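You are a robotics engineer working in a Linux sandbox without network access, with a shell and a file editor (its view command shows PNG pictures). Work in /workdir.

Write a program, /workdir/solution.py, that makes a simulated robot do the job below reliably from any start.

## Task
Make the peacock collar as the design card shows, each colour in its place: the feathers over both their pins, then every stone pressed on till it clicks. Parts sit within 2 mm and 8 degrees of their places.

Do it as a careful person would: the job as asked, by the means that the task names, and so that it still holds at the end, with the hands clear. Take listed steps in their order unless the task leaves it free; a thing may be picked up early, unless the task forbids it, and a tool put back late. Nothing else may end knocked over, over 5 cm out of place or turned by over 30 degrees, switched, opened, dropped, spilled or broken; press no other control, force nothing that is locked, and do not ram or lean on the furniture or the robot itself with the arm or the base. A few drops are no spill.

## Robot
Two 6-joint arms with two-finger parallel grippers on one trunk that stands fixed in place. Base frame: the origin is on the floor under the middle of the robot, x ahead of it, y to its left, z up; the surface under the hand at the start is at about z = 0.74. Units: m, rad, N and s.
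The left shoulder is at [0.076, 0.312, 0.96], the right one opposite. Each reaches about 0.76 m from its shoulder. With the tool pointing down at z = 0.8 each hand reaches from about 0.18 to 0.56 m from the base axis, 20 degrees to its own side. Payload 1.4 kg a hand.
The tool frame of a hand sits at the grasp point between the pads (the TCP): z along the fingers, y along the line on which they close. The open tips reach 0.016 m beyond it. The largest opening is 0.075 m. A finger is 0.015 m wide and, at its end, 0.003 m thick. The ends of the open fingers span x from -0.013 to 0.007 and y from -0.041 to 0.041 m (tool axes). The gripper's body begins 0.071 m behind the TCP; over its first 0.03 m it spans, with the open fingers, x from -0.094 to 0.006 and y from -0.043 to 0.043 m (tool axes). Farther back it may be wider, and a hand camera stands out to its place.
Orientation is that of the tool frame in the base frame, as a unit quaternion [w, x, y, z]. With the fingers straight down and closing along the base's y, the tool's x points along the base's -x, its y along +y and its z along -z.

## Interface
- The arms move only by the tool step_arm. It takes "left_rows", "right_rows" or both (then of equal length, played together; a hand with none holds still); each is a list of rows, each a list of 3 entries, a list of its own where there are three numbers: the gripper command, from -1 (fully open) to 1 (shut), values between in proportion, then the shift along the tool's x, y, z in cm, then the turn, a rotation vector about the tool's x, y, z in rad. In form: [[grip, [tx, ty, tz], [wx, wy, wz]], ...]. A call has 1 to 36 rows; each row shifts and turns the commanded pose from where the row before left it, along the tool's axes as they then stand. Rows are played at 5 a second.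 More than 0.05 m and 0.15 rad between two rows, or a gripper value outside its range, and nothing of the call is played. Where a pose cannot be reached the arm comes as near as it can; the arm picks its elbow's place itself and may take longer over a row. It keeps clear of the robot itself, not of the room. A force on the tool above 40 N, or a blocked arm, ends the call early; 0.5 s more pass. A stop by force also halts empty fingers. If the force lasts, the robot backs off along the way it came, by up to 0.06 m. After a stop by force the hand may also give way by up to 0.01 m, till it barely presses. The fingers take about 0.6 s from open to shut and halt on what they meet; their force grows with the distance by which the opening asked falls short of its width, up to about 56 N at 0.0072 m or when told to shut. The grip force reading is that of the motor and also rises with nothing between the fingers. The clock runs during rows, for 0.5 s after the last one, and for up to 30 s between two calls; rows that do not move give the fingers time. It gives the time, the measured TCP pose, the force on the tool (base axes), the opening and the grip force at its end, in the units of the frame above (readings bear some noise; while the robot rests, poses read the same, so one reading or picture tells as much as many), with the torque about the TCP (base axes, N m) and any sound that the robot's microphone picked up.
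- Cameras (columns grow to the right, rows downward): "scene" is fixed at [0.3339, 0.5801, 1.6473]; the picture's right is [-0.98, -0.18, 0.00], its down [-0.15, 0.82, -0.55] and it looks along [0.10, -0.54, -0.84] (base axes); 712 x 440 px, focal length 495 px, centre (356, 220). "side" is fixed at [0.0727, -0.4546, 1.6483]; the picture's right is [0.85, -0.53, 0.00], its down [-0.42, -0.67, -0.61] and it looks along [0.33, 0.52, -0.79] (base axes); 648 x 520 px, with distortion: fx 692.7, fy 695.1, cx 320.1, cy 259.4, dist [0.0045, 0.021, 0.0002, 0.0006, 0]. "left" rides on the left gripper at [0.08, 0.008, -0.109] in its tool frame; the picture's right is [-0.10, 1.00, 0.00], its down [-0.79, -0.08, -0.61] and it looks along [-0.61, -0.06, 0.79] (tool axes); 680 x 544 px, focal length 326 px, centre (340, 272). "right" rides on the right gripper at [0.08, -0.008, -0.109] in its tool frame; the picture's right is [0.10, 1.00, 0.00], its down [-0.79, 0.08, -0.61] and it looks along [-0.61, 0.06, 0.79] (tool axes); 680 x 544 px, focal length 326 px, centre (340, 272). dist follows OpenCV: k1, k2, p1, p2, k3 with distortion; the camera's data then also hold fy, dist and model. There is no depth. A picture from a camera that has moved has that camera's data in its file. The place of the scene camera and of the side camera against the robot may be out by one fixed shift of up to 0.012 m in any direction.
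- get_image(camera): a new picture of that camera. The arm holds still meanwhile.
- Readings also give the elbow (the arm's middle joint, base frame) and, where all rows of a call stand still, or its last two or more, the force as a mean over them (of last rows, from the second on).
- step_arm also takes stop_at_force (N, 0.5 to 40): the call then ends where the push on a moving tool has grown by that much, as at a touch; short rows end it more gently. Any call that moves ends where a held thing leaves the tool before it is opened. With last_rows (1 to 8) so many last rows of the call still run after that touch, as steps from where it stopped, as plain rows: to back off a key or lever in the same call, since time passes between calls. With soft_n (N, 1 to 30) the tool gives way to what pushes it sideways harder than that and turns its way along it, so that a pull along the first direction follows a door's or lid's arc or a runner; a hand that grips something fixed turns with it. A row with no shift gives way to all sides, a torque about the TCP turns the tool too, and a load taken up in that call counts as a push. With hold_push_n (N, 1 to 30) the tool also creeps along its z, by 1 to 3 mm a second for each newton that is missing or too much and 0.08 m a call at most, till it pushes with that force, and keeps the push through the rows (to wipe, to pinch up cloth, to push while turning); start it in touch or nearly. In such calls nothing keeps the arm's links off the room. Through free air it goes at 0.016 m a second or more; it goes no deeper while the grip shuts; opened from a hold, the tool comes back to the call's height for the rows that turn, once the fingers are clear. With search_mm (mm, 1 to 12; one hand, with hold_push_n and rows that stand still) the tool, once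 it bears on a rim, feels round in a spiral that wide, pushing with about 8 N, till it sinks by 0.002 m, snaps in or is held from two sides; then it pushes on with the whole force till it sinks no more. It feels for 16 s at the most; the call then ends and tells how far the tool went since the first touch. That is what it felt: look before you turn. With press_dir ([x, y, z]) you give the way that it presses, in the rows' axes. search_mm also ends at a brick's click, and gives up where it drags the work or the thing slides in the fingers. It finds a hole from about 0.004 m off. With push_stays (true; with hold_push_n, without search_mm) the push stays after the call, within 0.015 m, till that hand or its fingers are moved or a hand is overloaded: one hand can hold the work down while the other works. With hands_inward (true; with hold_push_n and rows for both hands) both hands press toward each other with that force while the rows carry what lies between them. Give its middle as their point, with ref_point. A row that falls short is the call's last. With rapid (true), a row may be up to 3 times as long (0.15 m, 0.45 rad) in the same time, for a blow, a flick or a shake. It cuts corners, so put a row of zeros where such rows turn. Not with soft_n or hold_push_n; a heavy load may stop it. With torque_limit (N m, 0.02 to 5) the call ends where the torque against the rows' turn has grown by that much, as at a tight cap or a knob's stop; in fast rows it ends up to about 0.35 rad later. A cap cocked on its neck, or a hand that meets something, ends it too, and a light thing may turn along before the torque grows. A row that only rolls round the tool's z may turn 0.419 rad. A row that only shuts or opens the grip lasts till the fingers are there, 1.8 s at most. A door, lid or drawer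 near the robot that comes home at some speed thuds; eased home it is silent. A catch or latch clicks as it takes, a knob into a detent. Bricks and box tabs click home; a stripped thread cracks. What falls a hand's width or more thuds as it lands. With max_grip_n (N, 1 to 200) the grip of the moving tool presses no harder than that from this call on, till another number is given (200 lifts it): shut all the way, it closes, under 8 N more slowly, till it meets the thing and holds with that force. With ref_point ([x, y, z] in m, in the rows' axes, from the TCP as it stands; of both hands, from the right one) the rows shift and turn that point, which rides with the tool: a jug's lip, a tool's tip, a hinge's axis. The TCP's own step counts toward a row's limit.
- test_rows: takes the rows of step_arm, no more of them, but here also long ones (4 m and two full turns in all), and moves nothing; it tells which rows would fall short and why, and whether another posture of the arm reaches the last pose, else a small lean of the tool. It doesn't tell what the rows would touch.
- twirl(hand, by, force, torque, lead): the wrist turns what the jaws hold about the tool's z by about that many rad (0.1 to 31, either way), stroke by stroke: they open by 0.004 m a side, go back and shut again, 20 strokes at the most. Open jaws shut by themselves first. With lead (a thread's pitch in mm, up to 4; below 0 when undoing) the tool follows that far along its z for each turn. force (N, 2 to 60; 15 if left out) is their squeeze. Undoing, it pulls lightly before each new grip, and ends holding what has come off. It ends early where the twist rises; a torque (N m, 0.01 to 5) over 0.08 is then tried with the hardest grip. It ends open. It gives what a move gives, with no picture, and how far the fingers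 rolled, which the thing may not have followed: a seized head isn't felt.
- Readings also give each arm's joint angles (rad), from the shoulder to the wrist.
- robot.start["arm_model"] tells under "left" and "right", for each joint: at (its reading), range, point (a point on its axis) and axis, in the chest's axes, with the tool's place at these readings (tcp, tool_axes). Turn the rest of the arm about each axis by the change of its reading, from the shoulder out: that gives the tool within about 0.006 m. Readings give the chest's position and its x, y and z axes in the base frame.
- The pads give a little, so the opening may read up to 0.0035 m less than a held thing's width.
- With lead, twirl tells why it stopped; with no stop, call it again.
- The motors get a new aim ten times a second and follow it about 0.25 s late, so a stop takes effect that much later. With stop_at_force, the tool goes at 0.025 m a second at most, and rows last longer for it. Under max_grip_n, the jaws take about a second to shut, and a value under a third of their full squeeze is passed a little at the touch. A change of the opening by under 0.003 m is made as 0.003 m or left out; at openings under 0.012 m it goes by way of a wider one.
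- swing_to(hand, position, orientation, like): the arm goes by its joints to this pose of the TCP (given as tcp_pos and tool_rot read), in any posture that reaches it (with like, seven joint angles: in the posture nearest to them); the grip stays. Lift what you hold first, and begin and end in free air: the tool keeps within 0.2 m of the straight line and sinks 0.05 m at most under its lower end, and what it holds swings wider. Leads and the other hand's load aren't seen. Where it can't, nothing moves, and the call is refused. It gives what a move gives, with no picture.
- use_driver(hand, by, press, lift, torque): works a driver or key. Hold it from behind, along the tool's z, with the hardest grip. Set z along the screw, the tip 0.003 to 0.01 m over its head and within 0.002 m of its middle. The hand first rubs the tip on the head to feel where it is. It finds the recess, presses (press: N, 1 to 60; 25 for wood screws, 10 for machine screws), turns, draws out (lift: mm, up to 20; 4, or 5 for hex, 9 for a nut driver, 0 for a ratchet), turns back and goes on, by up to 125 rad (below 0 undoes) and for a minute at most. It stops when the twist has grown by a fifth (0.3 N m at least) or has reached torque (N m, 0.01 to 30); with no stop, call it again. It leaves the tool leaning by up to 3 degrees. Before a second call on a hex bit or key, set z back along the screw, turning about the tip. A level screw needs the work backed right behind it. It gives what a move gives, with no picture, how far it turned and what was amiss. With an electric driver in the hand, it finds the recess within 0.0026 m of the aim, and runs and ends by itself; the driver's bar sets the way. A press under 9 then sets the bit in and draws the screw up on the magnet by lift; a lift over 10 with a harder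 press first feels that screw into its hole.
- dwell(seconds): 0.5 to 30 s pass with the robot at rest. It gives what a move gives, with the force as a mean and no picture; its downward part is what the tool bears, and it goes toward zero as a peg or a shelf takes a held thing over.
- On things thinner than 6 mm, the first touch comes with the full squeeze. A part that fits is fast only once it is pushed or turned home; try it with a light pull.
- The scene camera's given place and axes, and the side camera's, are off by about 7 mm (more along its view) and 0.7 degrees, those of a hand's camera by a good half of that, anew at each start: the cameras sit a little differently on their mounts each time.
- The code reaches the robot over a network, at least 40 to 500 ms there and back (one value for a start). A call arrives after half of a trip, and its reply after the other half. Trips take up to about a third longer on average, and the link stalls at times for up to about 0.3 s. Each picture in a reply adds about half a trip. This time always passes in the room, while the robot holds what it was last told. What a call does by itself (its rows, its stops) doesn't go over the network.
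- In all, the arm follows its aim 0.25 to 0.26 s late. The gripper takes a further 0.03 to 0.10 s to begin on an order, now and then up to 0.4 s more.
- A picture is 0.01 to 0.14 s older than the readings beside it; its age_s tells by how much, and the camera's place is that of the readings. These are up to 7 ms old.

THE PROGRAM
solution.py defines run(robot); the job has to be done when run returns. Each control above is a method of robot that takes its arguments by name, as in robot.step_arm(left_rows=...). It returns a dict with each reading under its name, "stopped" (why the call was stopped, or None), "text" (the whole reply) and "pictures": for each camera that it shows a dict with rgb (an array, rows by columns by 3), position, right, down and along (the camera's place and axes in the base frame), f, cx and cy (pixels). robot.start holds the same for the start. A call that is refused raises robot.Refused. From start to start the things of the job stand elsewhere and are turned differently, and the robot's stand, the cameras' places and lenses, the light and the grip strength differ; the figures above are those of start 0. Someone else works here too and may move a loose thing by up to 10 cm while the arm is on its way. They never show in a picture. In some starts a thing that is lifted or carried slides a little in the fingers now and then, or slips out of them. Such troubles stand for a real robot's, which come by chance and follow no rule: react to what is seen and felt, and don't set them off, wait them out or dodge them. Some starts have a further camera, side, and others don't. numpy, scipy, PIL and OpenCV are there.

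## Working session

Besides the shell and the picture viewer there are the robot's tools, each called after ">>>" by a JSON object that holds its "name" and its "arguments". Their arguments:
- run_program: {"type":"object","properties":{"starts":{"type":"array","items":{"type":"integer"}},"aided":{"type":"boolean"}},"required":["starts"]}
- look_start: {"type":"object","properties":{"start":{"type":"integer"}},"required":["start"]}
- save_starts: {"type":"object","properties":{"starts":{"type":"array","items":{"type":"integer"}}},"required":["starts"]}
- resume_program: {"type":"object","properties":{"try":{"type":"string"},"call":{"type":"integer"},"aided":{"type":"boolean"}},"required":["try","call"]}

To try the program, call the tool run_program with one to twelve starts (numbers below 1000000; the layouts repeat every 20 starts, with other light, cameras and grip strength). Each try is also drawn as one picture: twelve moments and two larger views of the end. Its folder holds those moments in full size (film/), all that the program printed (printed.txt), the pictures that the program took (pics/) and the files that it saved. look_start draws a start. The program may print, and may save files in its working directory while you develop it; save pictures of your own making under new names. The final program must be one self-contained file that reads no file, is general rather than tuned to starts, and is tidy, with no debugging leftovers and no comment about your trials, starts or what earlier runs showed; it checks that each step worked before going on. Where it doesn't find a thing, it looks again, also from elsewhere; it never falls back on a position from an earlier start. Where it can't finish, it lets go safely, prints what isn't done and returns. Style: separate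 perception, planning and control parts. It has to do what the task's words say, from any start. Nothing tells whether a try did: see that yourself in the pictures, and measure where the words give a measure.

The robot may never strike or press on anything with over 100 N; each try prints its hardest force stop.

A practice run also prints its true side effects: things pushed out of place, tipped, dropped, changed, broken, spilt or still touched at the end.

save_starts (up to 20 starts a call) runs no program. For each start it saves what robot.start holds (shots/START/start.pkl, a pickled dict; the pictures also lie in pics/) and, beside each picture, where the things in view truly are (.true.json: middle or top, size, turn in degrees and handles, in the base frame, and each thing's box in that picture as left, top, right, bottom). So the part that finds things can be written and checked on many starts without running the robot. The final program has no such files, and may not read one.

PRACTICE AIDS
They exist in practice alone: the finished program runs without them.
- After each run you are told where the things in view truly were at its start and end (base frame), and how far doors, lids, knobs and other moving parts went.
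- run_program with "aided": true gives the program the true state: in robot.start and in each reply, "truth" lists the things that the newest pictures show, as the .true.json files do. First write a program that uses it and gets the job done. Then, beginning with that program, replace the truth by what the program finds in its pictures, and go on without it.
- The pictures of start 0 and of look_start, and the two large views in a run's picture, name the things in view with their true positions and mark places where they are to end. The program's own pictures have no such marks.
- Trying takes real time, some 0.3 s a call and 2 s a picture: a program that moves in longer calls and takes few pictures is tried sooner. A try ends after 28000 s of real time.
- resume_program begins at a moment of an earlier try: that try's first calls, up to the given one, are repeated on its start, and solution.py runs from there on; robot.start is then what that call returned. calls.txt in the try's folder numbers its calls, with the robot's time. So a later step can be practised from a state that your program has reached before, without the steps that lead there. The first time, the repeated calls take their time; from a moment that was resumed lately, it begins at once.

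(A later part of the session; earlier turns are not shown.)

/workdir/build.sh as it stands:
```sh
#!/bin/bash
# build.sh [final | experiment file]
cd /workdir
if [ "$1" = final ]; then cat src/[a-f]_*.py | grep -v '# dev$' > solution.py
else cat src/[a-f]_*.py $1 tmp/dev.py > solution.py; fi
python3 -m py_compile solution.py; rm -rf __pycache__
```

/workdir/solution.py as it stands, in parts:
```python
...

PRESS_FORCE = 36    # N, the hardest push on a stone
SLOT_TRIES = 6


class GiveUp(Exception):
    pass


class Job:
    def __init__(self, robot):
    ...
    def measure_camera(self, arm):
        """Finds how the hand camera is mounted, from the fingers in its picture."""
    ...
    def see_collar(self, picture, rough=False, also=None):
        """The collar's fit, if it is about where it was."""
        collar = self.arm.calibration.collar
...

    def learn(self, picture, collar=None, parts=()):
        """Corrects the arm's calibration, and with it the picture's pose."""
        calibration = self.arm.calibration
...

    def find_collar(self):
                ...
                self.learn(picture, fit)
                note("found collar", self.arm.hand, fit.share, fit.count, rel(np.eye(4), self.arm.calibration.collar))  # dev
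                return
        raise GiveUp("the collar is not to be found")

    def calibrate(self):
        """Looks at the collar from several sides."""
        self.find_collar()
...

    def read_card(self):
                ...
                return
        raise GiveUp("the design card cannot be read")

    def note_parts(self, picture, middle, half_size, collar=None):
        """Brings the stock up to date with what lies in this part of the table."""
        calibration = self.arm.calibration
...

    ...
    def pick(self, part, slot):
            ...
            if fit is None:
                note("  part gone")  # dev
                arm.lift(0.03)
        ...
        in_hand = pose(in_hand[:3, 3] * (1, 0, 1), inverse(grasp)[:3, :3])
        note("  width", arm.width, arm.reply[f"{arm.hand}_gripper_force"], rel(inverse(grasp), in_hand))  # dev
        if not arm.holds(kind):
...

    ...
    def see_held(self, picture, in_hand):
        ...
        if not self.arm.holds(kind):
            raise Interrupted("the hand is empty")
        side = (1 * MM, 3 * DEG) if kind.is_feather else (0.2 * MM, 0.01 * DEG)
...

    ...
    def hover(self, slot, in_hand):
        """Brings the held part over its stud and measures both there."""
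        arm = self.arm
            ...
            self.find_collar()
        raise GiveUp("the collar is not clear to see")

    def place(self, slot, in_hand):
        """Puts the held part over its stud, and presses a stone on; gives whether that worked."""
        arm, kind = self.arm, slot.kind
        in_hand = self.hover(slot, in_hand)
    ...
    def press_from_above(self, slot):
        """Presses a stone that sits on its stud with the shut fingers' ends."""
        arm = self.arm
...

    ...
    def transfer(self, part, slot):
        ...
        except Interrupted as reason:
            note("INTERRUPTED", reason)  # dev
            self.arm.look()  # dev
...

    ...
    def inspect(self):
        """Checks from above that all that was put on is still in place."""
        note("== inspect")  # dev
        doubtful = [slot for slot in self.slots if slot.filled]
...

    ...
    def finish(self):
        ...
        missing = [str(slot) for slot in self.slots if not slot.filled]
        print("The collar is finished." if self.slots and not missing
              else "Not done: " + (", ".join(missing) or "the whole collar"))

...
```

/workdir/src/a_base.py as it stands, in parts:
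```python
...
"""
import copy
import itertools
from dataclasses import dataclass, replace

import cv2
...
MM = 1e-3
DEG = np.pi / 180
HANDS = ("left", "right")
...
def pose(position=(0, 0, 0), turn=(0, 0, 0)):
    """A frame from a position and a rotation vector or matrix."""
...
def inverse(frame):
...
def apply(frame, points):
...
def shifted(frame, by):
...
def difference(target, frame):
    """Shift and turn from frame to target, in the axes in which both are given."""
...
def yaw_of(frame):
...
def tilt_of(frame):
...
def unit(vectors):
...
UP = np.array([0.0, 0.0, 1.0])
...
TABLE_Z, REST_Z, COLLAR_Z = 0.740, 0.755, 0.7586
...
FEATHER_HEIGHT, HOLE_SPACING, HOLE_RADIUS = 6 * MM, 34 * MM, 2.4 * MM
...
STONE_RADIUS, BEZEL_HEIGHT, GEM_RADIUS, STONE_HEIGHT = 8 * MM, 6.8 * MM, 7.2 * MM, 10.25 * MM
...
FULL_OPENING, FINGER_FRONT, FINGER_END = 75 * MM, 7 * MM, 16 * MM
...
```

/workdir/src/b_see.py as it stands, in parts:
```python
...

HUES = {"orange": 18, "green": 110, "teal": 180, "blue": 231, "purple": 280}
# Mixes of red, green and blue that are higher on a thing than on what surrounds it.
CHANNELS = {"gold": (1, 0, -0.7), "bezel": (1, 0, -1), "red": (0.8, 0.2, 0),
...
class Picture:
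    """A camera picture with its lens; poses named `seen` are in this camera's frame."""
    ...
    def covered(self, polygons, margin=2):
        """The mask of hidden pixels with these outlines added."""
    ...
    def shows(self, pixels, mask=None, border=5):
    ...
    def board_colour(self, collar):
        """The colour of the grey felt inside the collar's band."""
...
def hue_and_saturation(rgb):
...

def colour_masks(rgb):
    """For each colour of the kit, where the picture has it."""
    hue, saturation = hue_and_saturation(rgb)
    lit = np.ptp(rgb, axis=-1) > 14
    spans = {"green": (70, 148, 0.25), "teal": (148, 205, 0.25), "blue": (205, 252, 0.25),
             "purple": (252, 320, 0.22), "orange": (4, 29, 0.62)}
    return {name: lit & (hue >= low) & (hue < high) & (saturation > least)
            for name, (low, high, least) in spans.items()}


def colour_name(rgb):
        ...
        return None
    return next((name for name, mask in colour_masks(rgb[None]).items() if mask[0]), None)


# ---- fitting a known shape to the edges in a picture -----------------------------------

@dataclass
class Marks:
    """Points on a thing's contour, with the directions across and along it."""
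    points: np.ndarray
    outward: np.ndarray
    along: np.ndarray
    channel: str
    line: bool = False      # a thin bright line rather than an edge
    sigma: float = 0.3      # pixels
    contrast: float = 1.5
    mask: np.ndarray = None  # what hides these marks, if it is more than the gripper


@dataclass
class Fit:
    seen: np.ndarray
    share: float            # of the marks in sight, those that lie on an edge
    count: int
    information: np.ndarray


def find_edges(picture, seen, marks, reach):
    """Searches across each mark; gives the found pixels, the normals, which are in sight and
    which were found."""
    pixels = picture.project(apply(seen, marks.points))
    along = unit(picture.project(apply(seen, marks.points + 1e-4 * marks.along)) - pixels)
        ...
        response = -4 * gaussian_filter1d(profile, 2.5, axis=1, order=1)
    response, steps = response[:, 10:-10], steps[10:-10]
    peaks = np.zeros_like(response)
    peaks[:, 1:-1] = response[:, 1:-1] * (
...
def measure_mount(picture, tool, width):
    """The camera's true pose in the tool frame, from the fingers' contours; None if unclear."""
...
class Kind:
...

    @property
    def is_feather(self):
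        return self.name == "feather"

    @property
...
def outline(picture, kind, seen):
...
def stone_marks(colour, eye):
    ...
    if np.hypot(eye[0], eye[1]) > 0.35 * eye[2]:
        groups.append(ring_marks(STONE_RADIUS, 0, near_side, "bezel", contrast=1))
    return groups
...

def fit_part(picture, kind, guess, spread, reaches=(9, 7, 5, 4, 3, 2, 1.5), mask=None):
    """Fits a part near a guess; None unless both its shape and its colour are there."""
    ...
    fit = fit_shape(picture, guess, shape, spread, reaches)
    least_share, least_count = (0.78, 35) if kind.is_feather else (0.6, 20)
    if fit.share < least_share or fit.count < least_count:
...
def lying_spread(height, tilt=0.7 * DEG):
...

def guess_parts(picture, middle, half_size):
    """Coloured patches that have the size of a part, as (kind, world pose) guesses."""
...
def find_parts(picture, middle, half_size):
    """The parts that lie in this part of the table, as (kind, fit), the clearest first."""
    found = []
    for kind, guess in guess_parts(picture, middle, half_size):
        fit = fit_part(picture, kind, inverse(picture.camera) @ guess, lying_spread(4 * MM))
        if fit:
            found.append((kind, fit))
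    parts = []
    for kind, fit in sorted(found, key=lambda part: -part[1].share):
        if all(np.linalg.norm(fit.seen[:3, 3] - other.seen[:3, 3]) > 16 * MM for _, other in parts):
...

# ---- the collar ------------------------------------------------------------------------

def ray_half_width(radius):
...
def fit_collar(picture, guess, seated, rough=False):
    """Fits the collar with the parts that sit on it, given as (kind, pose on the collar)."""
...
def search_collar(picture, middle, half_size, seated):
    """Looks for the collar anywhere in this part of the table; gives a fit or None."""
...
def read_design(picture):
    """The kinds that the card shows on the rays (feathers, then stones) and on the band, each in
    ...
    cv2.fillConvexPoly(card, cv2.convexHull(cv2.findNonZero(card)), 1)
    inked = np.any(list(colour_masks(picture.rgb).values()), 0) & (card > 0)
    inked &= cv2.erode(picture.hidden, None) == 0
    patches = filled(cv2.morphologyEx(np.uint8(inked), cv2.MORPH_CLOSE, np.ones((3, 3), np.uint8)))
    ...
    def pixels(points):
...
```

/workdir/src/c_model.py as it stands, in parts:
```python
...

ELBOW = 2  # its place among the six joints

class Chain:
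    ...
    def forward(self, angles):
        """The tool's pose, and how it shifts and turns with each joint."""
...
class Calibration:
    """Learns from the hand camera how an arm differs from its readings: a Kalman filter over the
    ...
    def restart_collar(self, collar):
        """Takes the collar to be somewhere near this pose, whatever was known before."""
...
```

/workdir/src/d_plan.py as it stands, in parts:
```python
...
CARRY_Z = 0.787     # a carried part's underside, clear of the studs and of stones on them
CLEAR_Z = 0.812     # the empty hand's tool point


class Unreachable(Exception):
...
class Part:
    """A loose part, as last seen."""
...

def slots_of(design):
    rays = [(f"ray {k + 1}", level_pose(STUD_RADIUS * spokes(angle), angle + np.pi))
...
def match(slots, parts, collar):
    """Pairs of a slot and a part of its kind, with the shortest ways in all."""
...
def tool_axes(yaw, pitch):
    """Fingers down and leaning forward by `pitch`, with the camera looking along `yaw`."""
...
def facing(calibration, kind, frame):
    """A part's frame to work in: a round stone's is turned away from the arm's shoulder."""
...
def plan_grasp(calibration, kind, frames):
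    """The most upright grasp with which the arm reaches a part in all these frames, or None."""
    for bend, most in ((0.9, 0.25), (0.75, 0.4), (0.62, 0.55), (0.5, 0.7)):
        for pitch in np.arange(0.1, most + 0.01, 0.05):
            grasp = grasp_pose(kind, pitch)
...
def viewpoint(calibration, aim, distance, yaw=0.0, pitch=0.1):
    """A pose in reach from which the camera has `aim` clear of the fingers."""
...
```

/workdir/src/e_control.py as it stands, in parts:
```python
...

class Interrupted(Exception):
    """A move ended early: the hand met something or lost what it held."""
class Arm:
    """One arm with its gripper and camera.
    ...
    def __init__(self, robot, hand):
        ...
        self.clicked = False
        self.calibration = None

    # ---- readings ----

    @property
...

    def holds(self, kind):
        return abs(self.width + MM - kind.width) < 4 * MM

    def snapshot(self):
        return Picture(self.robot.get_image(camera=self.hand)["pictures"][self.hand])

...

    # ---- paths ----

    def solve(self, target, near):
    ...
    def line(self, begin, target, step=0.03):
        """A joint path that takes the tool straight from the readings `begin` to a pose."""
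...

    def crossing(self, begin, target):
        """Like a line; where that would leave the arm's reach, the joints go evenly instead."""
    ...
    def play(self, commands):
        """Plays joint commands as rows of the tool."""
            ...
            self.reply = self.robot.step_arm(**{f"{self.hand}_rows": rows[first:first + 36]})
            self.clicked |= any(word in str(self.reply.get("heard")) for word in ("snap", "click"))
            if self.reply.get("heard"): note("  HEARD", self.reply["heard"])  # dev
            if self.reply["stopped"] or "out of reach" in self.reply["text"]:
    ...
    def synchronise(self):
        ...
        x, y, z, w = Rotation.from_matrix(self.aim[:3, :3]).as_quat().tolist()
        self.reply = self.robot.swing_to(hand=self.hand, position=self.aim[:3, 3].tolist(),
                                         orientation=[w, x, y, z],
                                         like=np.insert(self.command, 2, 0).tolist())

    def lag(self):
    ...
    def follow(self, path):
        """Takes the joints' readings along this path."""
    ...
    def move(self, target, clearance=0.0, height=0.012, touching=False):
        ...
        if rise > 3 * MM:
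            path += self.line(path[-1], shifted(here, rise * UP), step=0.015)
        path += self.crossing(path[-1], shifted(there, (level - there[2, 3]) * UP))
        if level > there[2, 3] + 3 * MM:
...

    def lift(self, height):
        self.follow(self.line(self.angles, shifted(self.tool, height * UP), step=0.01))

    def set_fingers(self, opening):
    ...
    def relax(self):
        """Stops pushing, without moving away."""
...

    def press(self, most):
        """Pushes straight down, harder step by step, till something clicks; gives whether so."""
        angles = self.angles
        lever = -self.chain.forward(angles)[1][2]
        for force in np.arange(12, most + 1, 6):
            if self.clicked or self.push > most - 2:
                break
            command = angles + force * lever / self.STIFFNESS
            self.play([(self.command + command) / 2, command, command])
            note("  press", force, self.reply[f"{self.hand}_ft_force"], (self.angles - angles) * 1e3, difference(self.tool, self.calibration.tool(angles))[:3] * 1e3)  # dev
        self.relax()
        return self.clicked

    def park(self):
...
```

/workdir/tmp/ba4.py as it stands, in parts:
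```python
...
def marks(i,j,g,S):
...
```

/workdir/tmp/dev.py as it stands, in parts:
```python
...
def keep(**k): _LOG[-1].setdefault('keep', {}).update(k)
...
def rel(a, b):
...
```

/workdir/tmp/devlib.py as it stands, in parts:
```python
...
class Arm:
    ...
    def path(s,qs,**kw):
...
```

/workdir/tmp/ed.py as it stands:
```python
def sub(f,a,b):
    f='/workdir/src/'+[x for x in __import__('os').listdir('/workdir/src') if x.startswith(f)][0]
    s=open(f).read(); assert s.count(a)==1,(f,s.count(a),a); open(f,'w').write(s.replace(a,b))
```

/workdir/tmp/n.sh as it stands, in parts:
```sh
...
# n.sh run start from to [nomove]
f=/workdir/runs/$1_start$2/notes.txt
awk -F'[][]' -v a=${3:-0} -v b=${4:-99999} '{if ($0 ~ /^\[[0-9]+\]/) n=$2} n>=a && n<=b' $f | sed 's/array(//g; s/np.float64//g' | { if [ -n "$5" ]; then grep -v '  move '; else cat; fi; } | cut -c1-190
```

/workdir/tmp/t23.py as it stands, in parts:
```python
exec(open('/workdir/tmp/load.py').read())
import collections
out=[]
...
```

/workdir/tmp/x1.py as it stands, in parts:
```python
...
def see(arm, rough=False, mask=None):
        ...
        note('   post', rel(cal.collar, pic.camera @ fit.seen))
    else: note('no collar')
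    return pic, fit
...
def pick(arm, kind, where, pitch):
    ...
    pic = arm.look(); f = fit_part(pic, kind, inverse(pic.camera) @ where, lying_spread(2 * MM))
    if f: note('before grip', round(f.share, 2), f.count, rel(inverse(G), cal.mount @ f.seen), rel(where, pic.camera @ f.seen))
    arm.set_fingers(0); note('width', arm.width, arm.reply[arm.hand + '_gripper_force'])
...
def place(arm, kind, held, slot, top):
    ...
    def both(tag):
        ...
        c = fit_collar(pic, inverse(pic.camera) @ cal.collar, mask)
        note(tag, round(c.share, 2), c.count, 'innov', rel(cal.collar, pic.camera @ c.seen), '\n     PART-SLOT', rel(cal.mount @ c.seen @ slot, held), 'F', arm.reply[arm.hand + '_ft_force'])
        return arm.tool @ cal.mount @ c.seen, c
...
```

View /workdir/tmp/a.png

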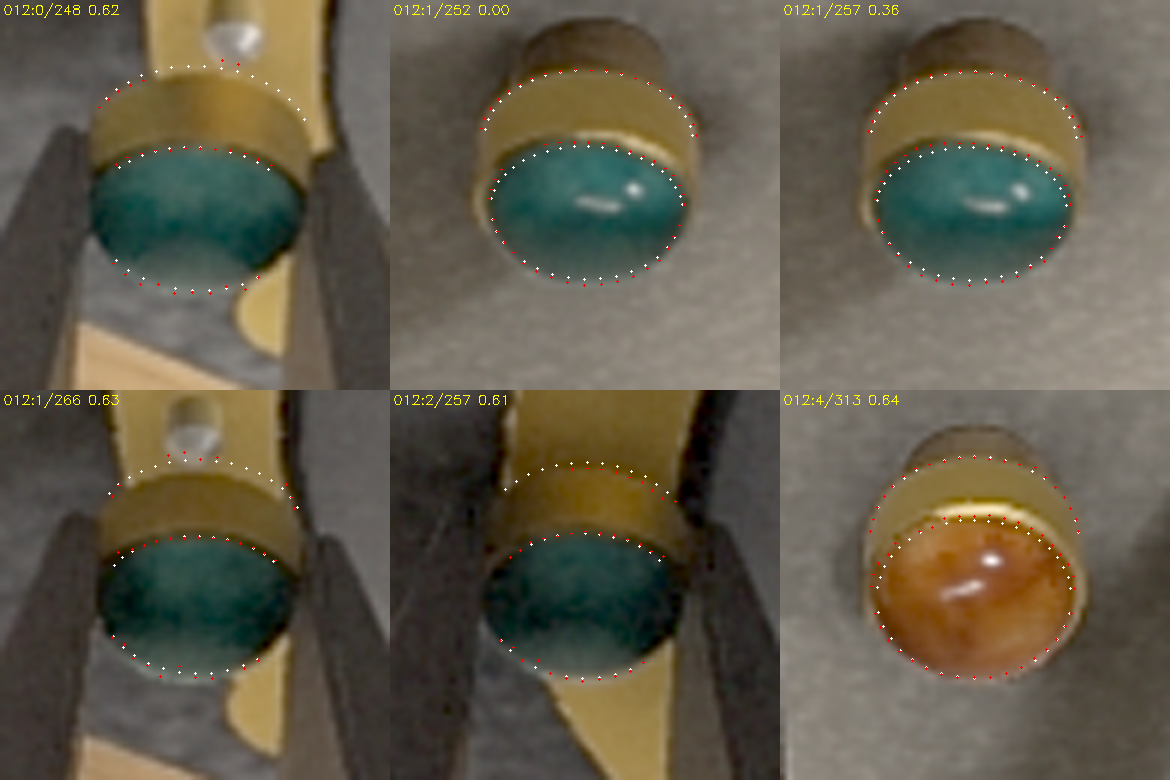

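```bash
cd /workdir; cp -r src tmp/src_v1; python3 - <<'E'
exec(open('tmp/ed.py').read())
sub('b','''    line: bool = False      # a thin bright line rather than an edge
''','''    line: bool = False      # a thin bright line rather than an edge
    either_way: bool = False  # what lies beyond the edge may be brighter too
''')
sub('b','''    response, steps = response[:, 10:-10], steps[10:-10]
''','''    response, steps = (abs(response) if marks.either_way else response)[:, 10:-10], steps[10:-10]
''')
sub('b','"bezel", contrast=1))','"bezel", contrast=1, either_way=True))')
sub('b','''def colour_masks(rgb):
    """For each colour of the kit, where the picture has it."""
    hue, saturation = hue_and_saturation(rgb)
    lit = np.ptp(rgb, axis=-1) > 14
    spans = {"green": (70, 148, 0.25), "teal": (148, 205, 0.25), "blue": (205, 252, 0.25),
             "purple": (252, 320, 0.22), "orange": (4, 29, 0.62)}
    return {name: lit & (hue >= low) & (hue < high) & (saturation > least)
            for name, (low, high, least) in spans.items()}
''','''def colour_masks(rgb, chroma=10):
    """For each colour of the kit, where the picture has it."""
    hue, saturation = hue_and_saturation(rgb)
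    lit = np.ptp(rgb, axis=-1) > chroma
    return {name: lit & (hue >= low) & (hue < high) & (saturation > least)
            for name, (low, high, least) in COLOURS.items()}
''')
sub('b','''    return next((name for name, mask in colour_masks(rgb[None]).items() if mask[0]), None)
''','''    return next((name for name, mask in colour_masks(rgb[None], 3).items() if mask[0]), None)


def balance(colour, true_colour):
    """Gains for red, green and blue that take a colour cast out."""
    gains = np.divide(true_colour, np.maximum(colour, 1))
    return gains / gains.mean()
''')
sub('b','''HUES = {"orange": 18, "green": 110, "teal": 180, "blue": 231, "purple": 280}
''','''COLOURS = {  # from hue, to hue, least saturation
    "orange": (4, 29, 0.62), "green": (70, 138, 0.25), "teal": (138, 205, 0.25),
    "blue": (205, 256, 0.25), "purple": (256, 320, 0.22)}
FELT_GREY, PAPER_WHITE = (1.07, 1, 0.95), (1.04, 1, 0.95)
''')
sub('b','''    inked = np.any(list(colour_masks(picture.rgb).values()), 0) & (card > 0)
''','''    picture.rgb *= balance(np.median(picture.rgb[paper & (card > 0)], 0), PAPER_WHITE)
    inked = np.any(list(colour_masks(picture.rgb, 14).values()), 0) & (card > 0)
''')
E
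cat > tmp/t3.py <<'E'
exec(open('/workdir/tmp/load.py').read())
ref=None
for d in sorted(glob.glob('runs/0[01]*_start*')):
    name=d[5:].replace('_start',':')
    if not os.path.exists(d+'/notes.txt') or name<(sys.argv+['008'])[1]: continue
    ns=[int(l[1:l.index(']')]) for l in open(d+'/notes.txt') if '] card ' in l and 'sizes' not in l]
    if not ns: continue
    L=runlog(name)
    for n in ns:
        pic=Picture(shot(L[n-1]));raw=pic.rgb.copy();r=read_design(pic);s=r and [str(k) for k in r]
        ref=ref or s
        h,sat=hue_and_saturation(pic.rgb);m=(sat>0.5)&(h>4)&(h<60)&(pic.rgb.max(-1)>100)
        print(name,n,s and s==ref,'gains',(pic.rgb.sum((0,1))/raw.sum((0,1))).round(2),np.histogram(h[m],np.arange(4,56,4))[0])
E
python3 tmp/t3.py; python3 tmp/t23.py | cut -c1-120
```

```text
011:3 11 True gains [0.99 0.99 1.02] [    0     0     1     1     0  3839 47041  7076    30  1015   496     5]
012:0 11 True gains [1.   0.99 1.01] [    0     0     0     0     0  3263 41270 10655     6  1589     7     8]
012:1 11 True gains [0.95 0.99 1.05] [    0     0     0     0     2  1526 42306 12895     5  1702     8     6]
012:12 11 True gains [0.9  1.01 1.09] [    0     0     0     0     0  3655 34452 14771   146  1876    19     3]
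012:12 13 True gains [0.9  1.01 1.09] [    0     0     0     0     0  3637 36539 16031   127  1567    20     4]
012:12 15 True gains [0.9  1.01 1.09] [    0     0     0     0     0  2434 33122 17945   124  1620    29     4]
012:12 17 True gains [0.9  1.01 1.1 ] [    0     0     0     0     0  4199 31059 12750    89  1366    20     2]
012:2 11 True gains [0.95 0.99 1.05] [    0     0     0     0     0  2525 33352 10762    28  1951    22     8]
012:4 11 True gains [0.92 0.99 1.09] [    0     0     0     0     8  3239 38359 12769    55  1621    24    11]
012:5 11 True gains [0.93 1.   1.07] [    0     0     0     0     4  2328 28581  9805    69  1921    39     0]
013:5 10 True gains [0.99 0.98 1.03] [    0     0     0     0   255 32947 19799    76    53  2023    23     0]
014:2 11 True gains [0.9 1.  1.1] [    0     0     0     0     2  3528 37916  9694   151  1983    12     3]
014:5 11 True gains [0.96 1.   1.04] [    0     1     0     1     1  7465 39729  3800    59  2030    41     0]
0 feather 1 57 share pct [1. 1. 1. 1. 1.] count min 92 neg [0.22 0.28 0.36 0.39]
0 feather 0.5 57 share pct [1. 1. 1. 1. 1.] count min 92 neg [0.3  0.36 0.42 0.42]
0 feather 0.3 57 share pct [1. 1. 1. 1. 1.] count min 92 neg [0.34 0.42 0.45 0.45]
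0 stone 1 77 share pct [0.   0.27 0.69 0.84 0.95] count min 0 neg [0.15 0.26 0.31 0.34]
0 stone 0.5 77 share pct [0.   0.27 0.69 0.84 0.95] count min 0 neg [0.34 0.42 0.51 0.53]
0 stone 0.3 77 share pct [0.   0.27 0.69 0.84 0.95] count min 0 neg [0.42 0.55 0.61 0.64]
1 feather 1 126 share pct [0.95 0.97 0.97 0.98 1.  ] count min 87 neg [0.1  0.18 0.22 0.25]
1 feather 0.5 126 share pct [0.95 0.97 0.97 0.98 1.  ] count min 87 neg [0.21 0.28 0.38 0.41]
1 feather 0.3 126 share pct [0.95 0.97 0.97 0.98 1.  ] count min 87 neg [0.3  0.37 0.43 0.43]
1 stone 1 109 share pct [0.61 0.66 0.72 0.86 0.94] count min 25 neg [0.1  0.24 0.32 0.32]
1 stone 0.5 109 share pct [0.61 0.66 0.73 0.87 0.94] count min 25 neg [0.29 0.39 0.55 0.56]
1 stone 0.3 109 share pct [0.61 0.66 0.74 0.87 0.94] count min 25 neg [0.41 0.53 0.57 0.63]
011:3/187 False stone blue 0.81 48 [14.25 18.82 37.48] [228.21] False
011:3/225 True stone blue 0.84 31 [12.28 13.37 27.73] [235.79] False
011:3/261 True stone teal 0.84 31 [14.74 40.6  36.45] [170.37] False
011:3/370 True stone teal 0.8 28 [23.43 58.34 55.58] [175.26] False
012:0/186 False stone orange 0.83 49 [83.93 36.6  10.9 ] [21.11] False
012:0/207 True stone blue 0.83 30 [ 9.44 10.53 22.76] [235.11] False
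012:0/237 False stone teal 0.8 47 [25.7  38.6  33.66] [157.02] True
012:0/242 False stone teal 0.76 45 [26.75 44.62 37.45] [155.94] False
012:0/244 False stone teal 0.81 48 [25.18 44.62 37.93] [159.35] False
012:0/248 True stone teal 0.72 28 [12.59 28.07 23.71] [163.07] False
012:0/250 True stone teal 0.72 29 [13.11 31.08 25.6 ] [161.7] False
012:1/226 True stone blue 0.78 29 [ 4.55  5.02 15.29] [237.38] True
012:1/230 True stone blue 0.82 31 [ 4.55  7.02 16.77] [227.86] True
012:1/232 True stone blue 0.81 30 [ 7.58  8.53 19.24] [235.12] True
012:1/252 False stone teal 0.0 0 [16.67 31.09 25.16] [155.32] True
012:1/257 False stone teal 0.36 21 [16.67 33.6  28.61] [162.33] True
012:1/266 True stone teal 0.61 25 [ 6.06 19.06 15.29] [162.62] True
012:1/268 True stone teal 0.74 29 [ 6.06 17.55 14.31] [163.05] True
012:1/366 False stone teal 0.78 46 [17.45 29.09 24.75] [157.61] True
012:1/386 False stone teal 0.75 44 [13.86 26.58 21.83] [157.62] True
012:2/202 True stone orange 0.83 30 [21.7   8.04  1.97] [18.44] False
012:2/255 True stone teal 0.72 28 [ 3.53 12.56  9.37] [158.81] True
012:2/257 True stone teal 0.66 25 [ 5.05 14.06 10.85] [158.61] True
012:2/311 False stone blue 0.78 46 [12.72 17.18 53.94] [233.51] False
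012:2/345 False stone green 0.81 48 [22.61 41.43 16.76] [105.77] False
012:4/237 True stone teal 0.81 34 [10.04 36.42 30.33] [166.15] False
012:4/239 True stone teal 0.74 31 [15.3  42.4  37.65] [169.47] False
012:4/313 False stone orange 0.64 38 [82.82 34.11  8.69] [20.57] False
012:4/315 False stone orange 0.83 49 [85.26 37.62 11.25] [21.38] False
012:4/317 False stone orange 0.81 48 [75.03 32.1   7.67] [21.77] False
012:4/319 False stone orange 0.69 41 [95.   43.14 11.76] [22.62] False
012:4/349 False stone blue 0.68 40 [13.64 19.06 55.72] [232.27] False
012:4/359 True stone blue 0.78 29 [ 4.38  6.02 17.38] [232.45] True
012:4/375 True stone green 0.7 26 [ 6.82 17.06  3.58] [105.57] True
```

```bash
cd /workdir; python3 - <<'E'
exec(open('tmp/ed.py').read())
sub('b','(0.78, 35) if kind.is_feather else (0.6, 20)','(0.75, 35) if kind.is_feather else (0.52, 16)')
sub('b','''def guess_parts(picture''','''def fit_lying(picture, kind, guess, height=4 * MM):
    """Fits a part that lies near this world pose: flat, or else leaning on something."""
    guess = inverse(picture.camera) @ guess
    fit = fit_part(picture, kind, guess, lying_spread(height))
    if fit is None or (kind.is_feather and fit.share < 0.93):
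        leaning = fit_part(picture, kind, guess, lying_spread(8 * MM, 12 * DEG), WIDE_REACHES)
        if leaning and (fit is None or leaning.share > fit.share + 0.04):
            return leaning
    return fit


def guess_parts(picture''')
sub('b','''    found = []
    for kind, guess in guess_parts(picture, middle, half_size):
        fit = fit_part(picture, kind, inverse(picture.camera) @ guess, lying_spread(4 * MM))
        if fit:
            found.append((kind, fit))
    parts = []
''','''    found = [(kind, fit) for kind, guess in guess_parts(picture, middle, half_size)
             if (fit := fit_lying(picture, kind, guess))]
    parts = []
''')
sub('b','''def fit_part(picture, kind, guess, spread, reaches=(9, 7, 5, 4, 3, 2, 1.5), mask=None):''','''def fit_part(picture, kind, guess, spread, reaches=REACHES, mask=None):''')
sub('b','''# ---- fitting a known shape to the edges in a picture -----------------------------------
''','''# ---- fitting a known shape to the edges in a picture -----------------------------------

# How far an edge is sought in each round of a fit, in pixels.
NARROW_REACHES = (5, 4, 3, 2, 1.5)
REACHES = (9, 7) + NARROW_REACHES
WIDE_REACHES = (16, 13, 11) + REACHES

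''')
sub('b','''# ---- the collar ------------------------------------------------------------------------
''','''def fit_held(picture, kind, guess):
    """Fits a part between the fingers, where it may have slid or swung about their line."""
    aside, roll, swerve = (MM, 2 * DEG, 3 * DEG) if kind.is_feather else (0.2 * MM, 0.3 * DEG, 1e-4)
    steady, slid = (
        fit_part(picture, kind, guess, np.array([slide, aside, sink, roll, swing, swerve]), reaches)
        for slide, sink, swing, reaches in ((2 * MM, 0.6 * MM, 1.5 * DEG, NARROW_REACHES),
                                            (5 * MM, 4 * MM, 10 * DEG, WIDE_REACHES)))
    note("  held", *[f and (float(round(f.share, 2)), f.count, rel(guess, f.seen)) for f in (steady, slid)])  # dev
    if steady and slid:
        return slid if slid.share > steady.share + (-0.02 if kind.is_feather else 0.15) else steady
    return steady or slid


def at_height(camera, where, height):
    """This pose moved along the camera's line of sight to a known height."""
    sight = where[:3, 3] - camera[:3, 3]
    return shifted(where, sight * (height - where[2, 3]) / sight[2])


def crossing_point(sights):
    """Where lines of sight meet, each given by an eye and a point on it."""
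    across = [np.eye(3) - np.outer(unit(point - eye), unit(point - eye)) for eye, point in sights]
    return np.linalg.solve(sum(across), sum(a @ eye for a, (eye, _) in zip(across, sights)))


# ---- the collar ------------------------------------------------------------------------
''')
sub('d','''def slots_of(design):''','''@dataclass
class Bench:
    """What is known of the work: the collar's slots and the loose parts."""
    slots: list
    stock: list

    def seated(self):
        return [(slot.kind, slot.place) for slot in self.slots if slot.filled]

    def waiting(self, name):
        return [slot for slot in self.slots
                if slot.kind.name == name and not slot.filled and slot.tries < SLOT_TRIES]

    def forget(self, position):
        """Strikes from the stock what lay at this place."""
        self.stock = [part for part in self.stock
                      if np.linalg.norm(part.pose[:2, 3] - position[:2]) > 20 * MM]

    def update(self, parts):
        for part in parts:
            self.forget(part.pose[:3, 3])
        self.stock += parts


def slots_of(design):''')
sub('d','''CLEAR_Z = 0.812     # the empty hand's tool point
''','''CLEAR_Z = 0.812     # the empty hand's tool point
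SLOT_TRIES = 8
''')
sub('d','''    for bend, most in ((0.9, 0.25), (0.75, 0.4), (0.62, 0.55), (0.5, 0.7)):
''','''    for bend, most in ((0.95, 0.55), (0.75, 0.65), (0.6, 0.7)):
''')
sub('e','''    def lift(self, height):
        self.follow(self.line(self.angles, shifted(self.tool, height * UP), step=0.01))
''','''    def lift(self, height):
        self.follow(self.rise(height, step=0.01))
''')
sub('e','''    def crossing(self, begin, target):''','''    def rise(self, height, step):
        """A joint path straight up; at the edge of its reach the arm turns at the shoulder."""
        try:
            return self.line(self.angles, shifted(self.tool, height * UP), step)
        except Unreachable:
            lever = self.chain.forward(self.angles)[1][2, SHOULDER]
            return [self.angles + np.eye(6)[SHOULDER] * height / lever]

    def crossing(self, begin, target):''')
sub('e','''            path += self.line(path[-1], shifted(here, rise * UP), step=0.015)
''','''            path += self.rise(rise, step=0.015)
''')
sub('c','''ELBOW = 2  # its place among the six joints''','''SHOULDER, ELBOW = 1, 2  # their places among the six joints''')
sub('e','''        return Picture(self.robot.get_image(camera=self.hand)["pictures"][self.hand])''','''        return Picture(self.robot.get_image(camera=self.hand)["pictures"][self.hand], self.gains)''')
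sub('e','''        self.calibration = None

''','''        self.calibration = None
        self.gains = np.ones(3)         # the camera's white balance

''')
sub('e','''    def holds(self, kind):
        return abs(self.width + MM - kind.width) < 4 * MM
''','''    @property
    def is_empty(self):
        return self.width < 5 * MM
''')
sub('e','''            self.clicked |= any(word in str(self.reply.get("heard")) for word in ("snap", "click"))
''','''            for sound in re.findall("snap|click|pop", str(self.reply.get("heard"))):
                self.clicked = sound != "pop"
''')
sub('a','import itertools\n','import itertools\nimport re\n')
sub('a','import copy\n','')
sub('e','''        self.reply = self.robot.swing_to(hand=self.hand, position=self.aim[:3, 3].tolist(),
                                         orientation=[w, x, y, z],
                                         like=np.insert(self.command, 2, 0).tolist())
''','''        with contextlib.suppress(self.robot.Refused):  # then the stop itself has done so
            self.reply = self.robot.swing_to(
                hand=self.hand, position=self.aim[:3, 3].tolist(), orientation=[w, x, y, z],
                like=np.insert(self.command, 2, 0).tolist())
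''')
sub('a','import itertools\n','import contextlib\nimport itertools\n')
sub('e','''    def press(self, most):
        """Pushes straight down, harder step by step, till something clicks; gives whether so."""
        angles = self.angles
        lever = -self.chain.forward(angles)[1][2]
        for force in np.arange(12, most + 1, 6):
            if self.clicked or self.push > most - 2:
                break
''','''    def press(self):
        """Pushes straight down, harder step by step, till something clicks; gives whether so."""
        angles, resting = self.angles, self.command
        lever = -self.chain.forward(angles)[1][2]
        for force in np.arange(12, PRESS_FORCE + 1, 6):
            if self.clicked or self.push > PRESS_FORCE - 2:
                break
''')
sub('e','''        self.relax()
        return self.clicked
''','''        self.play(np.linspace(self.command, resting, 6)[1:])  # gently, lest the hand spring up
        return self.clicked
''')
sub('e','''class Interrupted(Exception):''','''PRESS_FORCE = 36    # N, the hardest push on a stone


class Interrupted(Exception):''')
E
cat > src/f_job.py <<'E'


# ======================================================================================
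# The job
# ======================================================================================

LANDINGS = 14       # how often a part is brought down on its stud before it is gripped anew


class GiveUp(Exception):
    pass


class Scout:
    """Looks around with one arm's camera, and keeps what is known up to date."""

    def __init__(self, arm, bench):
        self.arm, self.bench = arm, bench
        self.calibration = arm.calibration

    def view(self, aim, distance, yaw=0.0, pitch=0.1):
        self.arm.move(viewpoint(self.calibration, np.asarray(aim), distance, yaw, pitch), CLEAR_Z)
        return self.arm.look()

    def seat(self, slot):
        """The slot's pose, as this arm knows it."""
        return facing(self.calibration, slot.kind, self.calibration.collar @ slot.place)

    def learn(self, picture, collar=None, parts=()):
        """Corrects the arm's calibration, and with it the picture's pose."""
        camera = self.calibration.collar @ inverse(collar.seen) if collar else picture.camera
        resting = [(kind, fit) for kind, fit in parts
                   if abs((camera @ fit.seen)[2, 3] - self.calibration.rest_height) < 4 * MM
                   and tilt_of(camera @ fit.seen) < 2 * DEG and fit.seen[2, 3] < 0.4]
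        self.calibration.learn(self.arm.angles, collar, resting)
        picture.camera = self.arm.camera

    # ---- the collar and the card ----

    def see_collar(self, picture, rough=False):
        """The collar's fit, if it is about where it was."""
        collar = self.calibration.collar
        fit = fit_collar(picture, inverse(picture.camera) @ collar, self.bench.seated(), rough)
        if fit is None:
            note("  no collar")  # dev
            return None
        change = difference(picture.camera @ fit.seen, collar)
        note("  collar", round(fit.share, 2), fit.count, rel(collar, picture.camera @ fit.seen))  # dev
        shift, turn = (24 * MM, 6 * DEG) if rough else (8 * MM, 2 * DEG)
        near = np.linalg.norm(change[:3]) < shift and np.linalg.norm(change[3:]) < turn
        return fit if near else None

    def track_collar(self, picture):
        """Learns from the collar in this picture, which may have moved; gives its fit or None."""
        fit = self.see_collar(picture) or self.see_collar(picture, rough=True)
        if fit:
            change = difference(picture.camera @ fit.seen, self.calibration.collar)
            if np.linalg.norm(change[:2]) > 5 * MM or abs(change[5]) > 1.5 * DEG:
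                self.calibration.restart_collar(picture.camera @ fit.seen)
            self.learn(picture, fit)
        return fit

    def find_collar(self):
        side = self.arm.side
        for x, y in ((0.43, 0), (0.36, 0.06 * side), (0.5, 0), (0.43, -0.08 * side)):
            picture = self.view((x, y, COLLAR_Z), 0.33, -0.2 * side)
            fit = search_collar(picture, (0.45, 0), (0.2, 0.22), self.bench.seated())
            if fit:
                self.calibration.restart_collar(picture.camera @ fit.seen)
                self.learn(picture, fit)
                felt = picture.board_colour(fit.seen)
                if felt is not None:
                    self.arm.gains = self.arm.gains * balance(felt, FELT_GREY)
                note("found collar", self.arm.hand, fit.share, fit.count, rel(np.eye(4), self.calibration.collar), self.arm.gains * 100)  # dev
                return
        raise GiveUp("the collar is not to be found")

    def calibrate(self):
        """Looks at the collar from several sides."""
        self.find_collar()
        side = self.arm.side
        for aim, distance, yaw, pitch in (((-0.03, 0, 0), 0.25, 0, 0.45),
                                          ((-0.02, 0.04 * side, 0), 0.21, -1.1 * side, 0.1),
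                                          ((-0.05, 0, 0), 0.2, 0.1 * side, 0.1)):
            with contextlib.suppress(Unreachable):
                picture = self.view(apply(self.calibration.collar, aim), distance, yaw, pitch)
                if fit := self.see_collar(picture, rough=True):
                    self.learn(picture, fit)
                else:
                    self.find_collar()

    def read_card(self):
        x, y = self.calibration.collar[:2, 3]
        side = self.arm.side
        for ahead, aside, height, pitch in ((-0.05, 0.05, 1.03, 0.9), (-0.09, 0, 1.03, 0.95),
                                            (-0.05, 0.1, 1.07, 0.8), (-0.12, -0.03, 1.0, 1.05)):
            with contextlib.suppress(Unreachable):
                self.arm.move(pose((x + ahead, y + aside * side, height),
                                   tool_axes(-2.5 * aside * side, pitch)), CLEAR_Z)
                design = read_design(self.arm.look())
                note("card", design and [str(k) for k in design])  # dev
                if design:
                    return design
        raise GiveUp("the design card cannot be read")

    # ---- loose parts ----

    def is_seated(self, picture, kind, where):
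        """Whether this is one of the parts that are already on the collar."""
        seats = [self.seat(slot)[:3, 3] for slot in self.bench.slots
                 if slot.filled and (slot.kind.name, slot.kind.colour) == (kind.name, kind.colour)]
        return any(np.linalg.norm(at_height(picture.camera, where, seat[2])[:3, 3] - seat) < 10 * MM
                   for seat in seats)

    def note_parts(self, picture, middle, half_size, collar=None):
        """Brings the stock up to date with what lies in this part of the table."""
        camera = self.calibration.collar @ inverse(collar.seen) if collar else picture.camera
        picture.camera = camera
        found = [(kind, fit) for kind, fit in find_parts(picture, middle[:2], half_size)
                 if not self.is_seated(picture, kind, camera @ fit.seen)]
        self.learn(picture, collar, found)
        parts = [Part(kind, picture.camera @ fit.seen) for kind, fit in found]
        for part, (_, fit) in zip(parts, found): note("   ", part.kind, round(fit.share, 2), fit.count, rel(np.eye(4), part.pose))  # dev
        for part in parts:  # a stone's size tells its distance poorly; most lie on their rests
            rest = self.calibration.rest_height
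            if not part.kind.is_feather and abs(part.pose[2, 3] - rest) < 7 * MM:
                part.pose = at_height(picture.camera, part.pose, rest)
        self.bench.update(parts)
        return parts

    def survey(self, aim, distance=0.3):
        with contextlib.suppress(Unreachable):
            picture = self.view((*aim[:2], REST_Z), distance, pitch=0.15)
            self.note_parts(picture, aim, (0.2, 0.2), self.see_collar(picture, rough=True))

    def survey_side(self):
        for ahead in (0, -0.09):
            self.survey(apply(self.calibration.collar, (ahead, 0.26 * self.arm.side, 0)))

    def search(self, slots):
        """Looks over this arm's half of the table till a part for one of these slots shows."""
        for y, x in itertools.product((0.04, 0.2, 0.36, 0.5), (0.32, 0.48)):
            self.survey((x, y * self.arm.side), 0.26)
            if match(slots, self.bench.stock, self.calibration.collar):
                return True
        return False

    def triangulate(self, part):
        """Finds how high a stone lies by looking at it from two sides."""
        ahead, sights = yaw_of(facing(self.calibration, part.kind, part.pose)), []
        for turn in (-0.7, 0.7, 0):
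            with contextlib.suppress(Unreachable):
                picture = self.view(part.pose[:3, 3], 0.19, ahead + turn)
                if fit := fit_lying(picture, part.kind, part.pose):
                    sights.append((picture.camera[:3, 3], apply(picture.camera, fit.seen[:3, 3])))
            if len(sights) == 2:
                note("  triangulated", part.pose[:3, 3] * 1e3, crossing_point(sights) * 1e3)  # dev
                part.pose = pose(crossing_point(sights))
                return

    # ---- parts on the collar ----

    def sits(self, picture, collar, slot):
        """Whether the picture, with this fit of the collar, shows the slot's part in its place."""
        seat = collar.seen @ slot.place
        if slot.kind.is_feather:
            stones = [outline(picture, kind, collar.seen @ place)
                      for kind, place in self.bench.seated() if not kind.is_feather]
            fit = fit_part(picture, slot.kind, seat, lying_spread(3 * MM, 5 * DEG),
                           NARROW_REACHES, picture.covered(stones))
        else:
            fit = fit_part(picture, slot.kind, seat, lying_spread(2 * MM), NARROW_REACHES)
        note("  sits?", slot, fit and (round(fit.share, 2), fit.count, rel(seat, fit.seen)))  # dev
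        if fit is None:
            return False
        off = inverse(seat) @ fit.seen
        if not slot.kind.is_feather:
            return np.linalg.norm(at_height(inverse(seat), off, 0)[:3, 3]) < 2 * MM
        holes = np.array([(0, 0, 0), (HOLE_SPACING, 0, 0)])
        return np.all(abs(apply(off, holes) - holes) < (2 * MM, 2 * MM, 3 * MM))

    def missing(self, slots):
        """Those of these slots whose parts are not seen in place, from several sides."""
        self.arm.opening = FULL_OPENING
        for turn, distance in ((0, 0.24), (-0.5, 0.2), (0.4, 0.2), (0, 0.18)):
            if not slots:
                break
            aim = np.mean([self.seat(slot)[:3, 3] for slot in slots], 0)
            with contextlib.suppress(Unreachable):
                picture = self.view(aim, distance, turn * self.arm.side)
                if collar := self.track_collar(picture):
                    slots = [slot for slot in slots if not self.sits(picture, collar, slot)]
                else:
                    self.find_collar()
        return slots


class Setter:
    """Takes parts with one arm and sets them on the collar."""

    def __init__(self, scout):
        self.scout, self.arm, self.bench = scout, scout.arm, scout.bench
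        self.calibration = scout.calibration
        self.held = None        # the part in the hand, with the pose that it was taken from
        self.in_hand = None     # its pose in the tool frame

    def grasp_for(self, part, slot):
        return plan_grasp(self.calibration, part.kind,
                          (part.pose, self.calibration.collar @ slot.place))

    # ---- taking a part ----

    def approach(self, part, slot):
        """Brings the open hand over the part; gives it as seen from there, or None."""
        for _ in range(4):
            grasp = self.grasp_for(part, slot)
            if grasp is None:
                return None
            position = part.pose[:3, 3]
            frame = facing(self.calibration, part.kind, part.pose)
            self.arm.move(shifted(frame @ grasp, 0.03 * UP), CLEAR_Z)
            self.bench.forget(position)
            alike = [other for other in self.scout.note_parts(self.arm.look(), position, (0.12, 0.12))
                     if other.kind == part.kind]
            if not alike:
                return None
            part = min(alike, key=lambda other: np.linalg.norm(other.pose[:3, 3] - position))
            if np.linalg.norm(part.pose[:3, 3] - position) < 12 * MM:
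                return part
        return None

    def straddle(self, part, grasp):
        """Brings the fingers down on both sides of the part; gives whether they are there."""
        arm, kind = self.arm, part.kind
        part.pose = facing(self.calibration, kind, part.pose)
        tolerance = np.array((3.5, 4, 1.3) if kind.is_feather else (2, 3, 1.0)) * MM
        for attempt in range(5):
            arm.move(part.pose @ grasp, height=0.018, touching=attempt > 0)
            picture = arm.look()
            fit = fit_lying(picture, kind, part.pose, 0.7 * MM if kind.is_feather else 3 * MM)
            if fit is None:
                note("  part gone")  # dev
                return False
            seen = picture.camera @ fit.seen
            if not kind.is_feather:
                seen = pose(at_height(picture.camera, seen, part.pose[2, 3])[:3, 3],
                            part.pose[:3, :3])
            miss = (inverse(seen) @ arm.tool - grasp)[:3, 3]
            note("  before grip", round(fit.share, 2), fit.count, miss * 1e3, rel(part.pose, seen), round((picture.camera @ fit.seen - seen)[2, 3] * 1e3, 1))  # dev
            part.pose = seen
            if np.all(abs(miss) < tolerance * (1 + 0.25 * attempt)):
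                return True
        return False

    def pick(self, part, slot):
        """Takes the part; gives whether that worked."""
        arm, kind = self.arm, part.kind
        arm.opening = kind.width + 18 * MM
        part = self.approach(part, slot)
        if part is None:
            return False
        strayed = slot.tries > 1 or abs(part.pose[2, 3] - self.calibration.rest_height) > 2 * MM
        if strayed and not kind.is_feather:
            self.scout.triangulate(part)
        grasp = self.grasp_for(part, slot)
        if grasp is None or not self.straddle(part, grasp):
            arm.lift(0.03)
            return False
        self.bench.forget(part.pose[:3, 3])
        self.held = part
        self.in_hand = pose((inverse(arm.tool) @ part.pose)[:3, 3] * (1, 0, 1), grasp[:3, :3].T)
        arm.set_fingers(0)
        note("  width", arm.width, arm.reply[f"{arm.hand}_gripper_force"], rel(inverse(grasp), self.in_hand), "pitch", round(tilt_of(grasp @ np.diag([1, -1, -1, 1])), 2), "elbow", arm.angles[ELBOW])  # dev
        if abs(arm.width + MM - kind.width) > 4 * MM:
            self.let_go()
            return False
        arm.lift(0.028)
        return True

    def let_go(self):
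        self.arm.relax()
        self.arm.set_fingers(self.held.kind.width + 8 * MM)
        self.held = None
        self.arm.lift(0.028)

    def carry(self, frame, **landing):
        """Brings the held part to this pose, over all that is in the way."""
        target = frame @ inverse(self.in_hand)
        self.arm.move(target, CARRY_Z + target[2, 3] - frame[2, 3], **landing)

    def put_back(self):
        """Lays the held part down where it was taken from."""
        if not self.arm.is_empty:
            self.bench.update([self.held])
            with contextlib.suppress(Interrupted):
                self.carry(shifted(self.held.pose, -MM * UP), touching=True)
        self.let_go()

    # ---- putting it on ----

    def look_past(self):
        """Measures the held part anew, as it may have slid; gives the picture with it masked."""
        if self.arm.is_empty:
            raise Interrupted("the hand is empty")
        picture, kind, mount = self.arm.look(), self.held.kind, self.calibration.mount
        if fit := fit_held(picture, kind, inverse(mount) @ self.in_hand):
            self.in_hand = mount @ fit.seen
        picture.hidden = picture.covered([outline(picture, kind, inverse(mount) @ self.in_hand)], 3)
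        return picture

    def hover(self, slot):
        """Brings the held part over its stud and measures both there."""
        for _ in range(3):
            self.carry(shifted(self.scout.seat(slot), (slot.stud + 7 * MM) * UP))
            if self.scout.track_collar(self.look_past()):
                return
            self.scout.find_collar()
        raise GiveUp("the collar is not clear to see")

    def land(self, slot, lead):
        """Lowers the held part onto its seat, aiming off by `lead`. Gives how it then lies
        against the seat; None if the collar is not seen."""
        seat = self.scout.seat(slot)
        self.arm.clicked = False
        self.arm.move(seat @ pose((*lead, -1.5 * MM)) @ inverse(self.in_hand),
                      height=slot.stud + 8 * MM, touching=True)
        fit = self.scout.see_collar(self.look_past())
        if fit is None:
            return None
        tool = self.calibration.collar @ inverse(self.calibration.mount @ fit.seen)
        return inverse(seat) @ tool @ self.in_hand

    def place(self, slot):
        """Puts the held part over its stud, and presses a stone on; gives whether that worked.
        The joints stick and slip, so a part that misses is just lifted and lowered again."""
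        self.hover(slot)
        lead, misses, presses = np.zeros(2), 0, 0
        for _ in range(LANDINGS):
            off = self.land(slot, lead)
            if off is None:
                self.arm.lift(0.02)
                self.hover(slot)
                lead, misses = np.zeros(2), 0
                continue
            note("  PART-SLOT", rel(np.eye(4), off), "lead", lead * 1e3)  # dev
            keep(off=off, kind=str(slot.kind), slot=slot.name)  # dev
            ends = apply(off, [(0, 0, 0), (HOLE_SPACING * slot.kind.is_feather, 0, 0)])
            if ends[:, 2].max() > 3.2 * MM or np.linalg.norm(ends[0, :2]) > 3 * MM:
                misses += 1
                lead -= off[:2, 3] / min(misses + 1, 5)
            elif slot.kind.is_feather or self.arm.press():
                self.let_go()
                return slot.kind.is_feather or self.arm.clicked or self.press_from_above(slot)
            elif presses := presses + 1 > 1:
                self.let_go()
                return self.press_from_above(slot)
        self.put_back()
        return False

    def press_from_above(self, slot):
        """Presses a stone that sits on its stud with the shut fingers' ends."""
        arm = self.arm
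        for _ in range(3):
            if self.scout.missing([slot]):
                return False
            seat = self.scout.seat(slot)
            axes = (seat @ plan_grasp(self.calibration, slot.kind, [seat]))[:3, :3]
            ends = apply(seat, (0, 0, STONE_HEIGHT - MM)) - axes @ (2.5 * MM, 0, FINGER_END)
            arm.opening, arm.clicked = 0, False
            arm.move(pose(ends, axes), CLEAR_Z, touching=True)
            arm.press()
            arm.lift(0.028)
            if arm.clicked:
                return True
        return False

    def transfer(self, part, slot):
        """One try at filling a slot with this part."""
        slot.tries += 1
        note("==", self.arm.hand, slot, "try", slot.tries, "from", part.pose[:3, 3] * 1e3)  # dev
        try:
            slot.filled = self.pick(part, slot) and self.place(slot)
        except (Interrupted, Unreachable) as trouble:
            note("INTERRUPTED", trouble)  # dev
            self.arm.look()  # dev
            spot = self.arm.tool[:3, 3]
            if self.held:
                self.put_back()
            self.scout.survey(spot, 0.22)
        note("   ->", slot.filled)  # dev


class Job:
    """The order of the work. One arm works at a time; the other one is parked."""

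    def __init__(self, robot):
        self.robot, self.bench = robot, Bench([], [])
        self.setters, self.setter = [], None

    def use(self, setter):
        if self.setter not in (None, setter):
            self.setter.arm.park()
        self.setter = setter
        return setter.scout

    def prepare(self):
        for hand in HANDS:
            arm = Arm(self.robot, hand)
            arm.measure_camera()
            self.setters.append(Setter(Scout(arm, self.bench)))
        self.setter = self.setters[0]
        for setter in self.setters[::-1]:
            scout = self.use(setter)
            scout.calibrate()
            self.bench.slots = self.bench.slots or slots_of(scout.read_card())
            scout.survey_side()

    def next_move(self, slots):
        """The setter, part and slot to go on with: an arm clears its own side first."""
        collar = self.setter.calibration.collar
        moves = [(setter, part, slot) for slot, part in match(slots, self.bench.stock, collar)
                 for setter in self.setters]
        moves.sort(key=lambda move: ((move[1].pose[1, 3] - collar[1, 3]) * move[0].arm.side < 0,
                                     move[0] is not self.setter))
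        return next((move for move in moves if move[0].grasp_for(*move[1:]) is not None), None)

    def fill(self, name):
        while slots := self.bench.waiting(name):
            move = self.next_move(slots)
            for setter in sorted(self.setters, key=lambda setter: setter is not self.setter):
                if move is None and self.use(setter).search(slots):
                    move = self.next_move(slots)
            if move is None:
                raise GiveUp(f"no {slots[0].kind} is to be found within reach")
            self.use(move[0])
            self.setter.transfer(*move[1:])

    def assemble(self):
        self.prepare()
        for name in ("feather", "stone"):
            while self.bench.waiting(name):
                self.fill(name)
                note("== inspect")  # dev
                for slot in self.setter.scout.missing([s for s in self.bench.slots if s.filled]):
                    slot.filled = False
            if not all(slot.filled for slot in self.bench.slots if slot.kind.name == name):
                raise GiveUp(f"a {name} does not go on")

    def finish(self):
        """Lets go, clears the hands and tells what is left undone."""
        if self.setter:
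            with contextlib.suppress(Unreachable, Interrupted, self.robot.Refused):
                if self.setter.held:
                    self.setter.put_back()
            with contextlib.suppress(Unreachable, Interrupted, self.robot.Refused):
                self.setter.arm.park()
        undone = [str(slot) for slot in self.bench.slots if not slot.filled]
        if undone or not self.bench.slots:
            print("Not done:", ", ".join(undone) or "the whole collar")
        else:
            print("The collar is finished.")


def run(robot):
    job = Job(robot)
    try:
        job.assemble()
    except (GiveUp, Unreachable, Interrupted, robot.Refused) as trouble:
        print(f"Stopped: {trouble}.")
    job.finish()
E
python3 - <<'E'
exec(open('/workdir/tmp/ed.py').read())
sub('f','''class GiveUp(Exception):
    pass


''','')
sub('e','''class Interrupted(Exception):''','''class GiveUp(Exception):
    """The job cannot go on."""


class Interrupted(Exception):''')
sub('f','''            elif presses := presses + 1 > 1:
''','''            elif (presses := presses + 1) > 1:
''')
sub('e','''    # ---- paths ----
''','''    def measure_camera(self):
        """Finds how the hand camera is mounted, from the fingers in its picture."""
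        picture = Picture(self.robot.start["pictures"][self.hand])
        for _ in range(4):
            mount = measure_mount(picture, self.chain.forward(self.angles)[0], self.width)
            if mount is not None:
                self.calibration = Calibration(self.chain, mount)
                return
            self.play([self.command + np.eye(6)[0] * 0.15 * self.side] * 3)  # another background
            picture = self.snapshot()
        raise GiveUp(f"the {self.hand} camera does not show its fingers clearly")

    # ---- paths ----
''')
E
./build.sh; grep -n "c2\|Job" tmp/replay.py | head
```

```text
20:init=g['Job'].__init__
22:g['Job'].__init__=i2
35:def c2(picture,guess,seated,rough=False):
37:g['fit_collar']=c2
```

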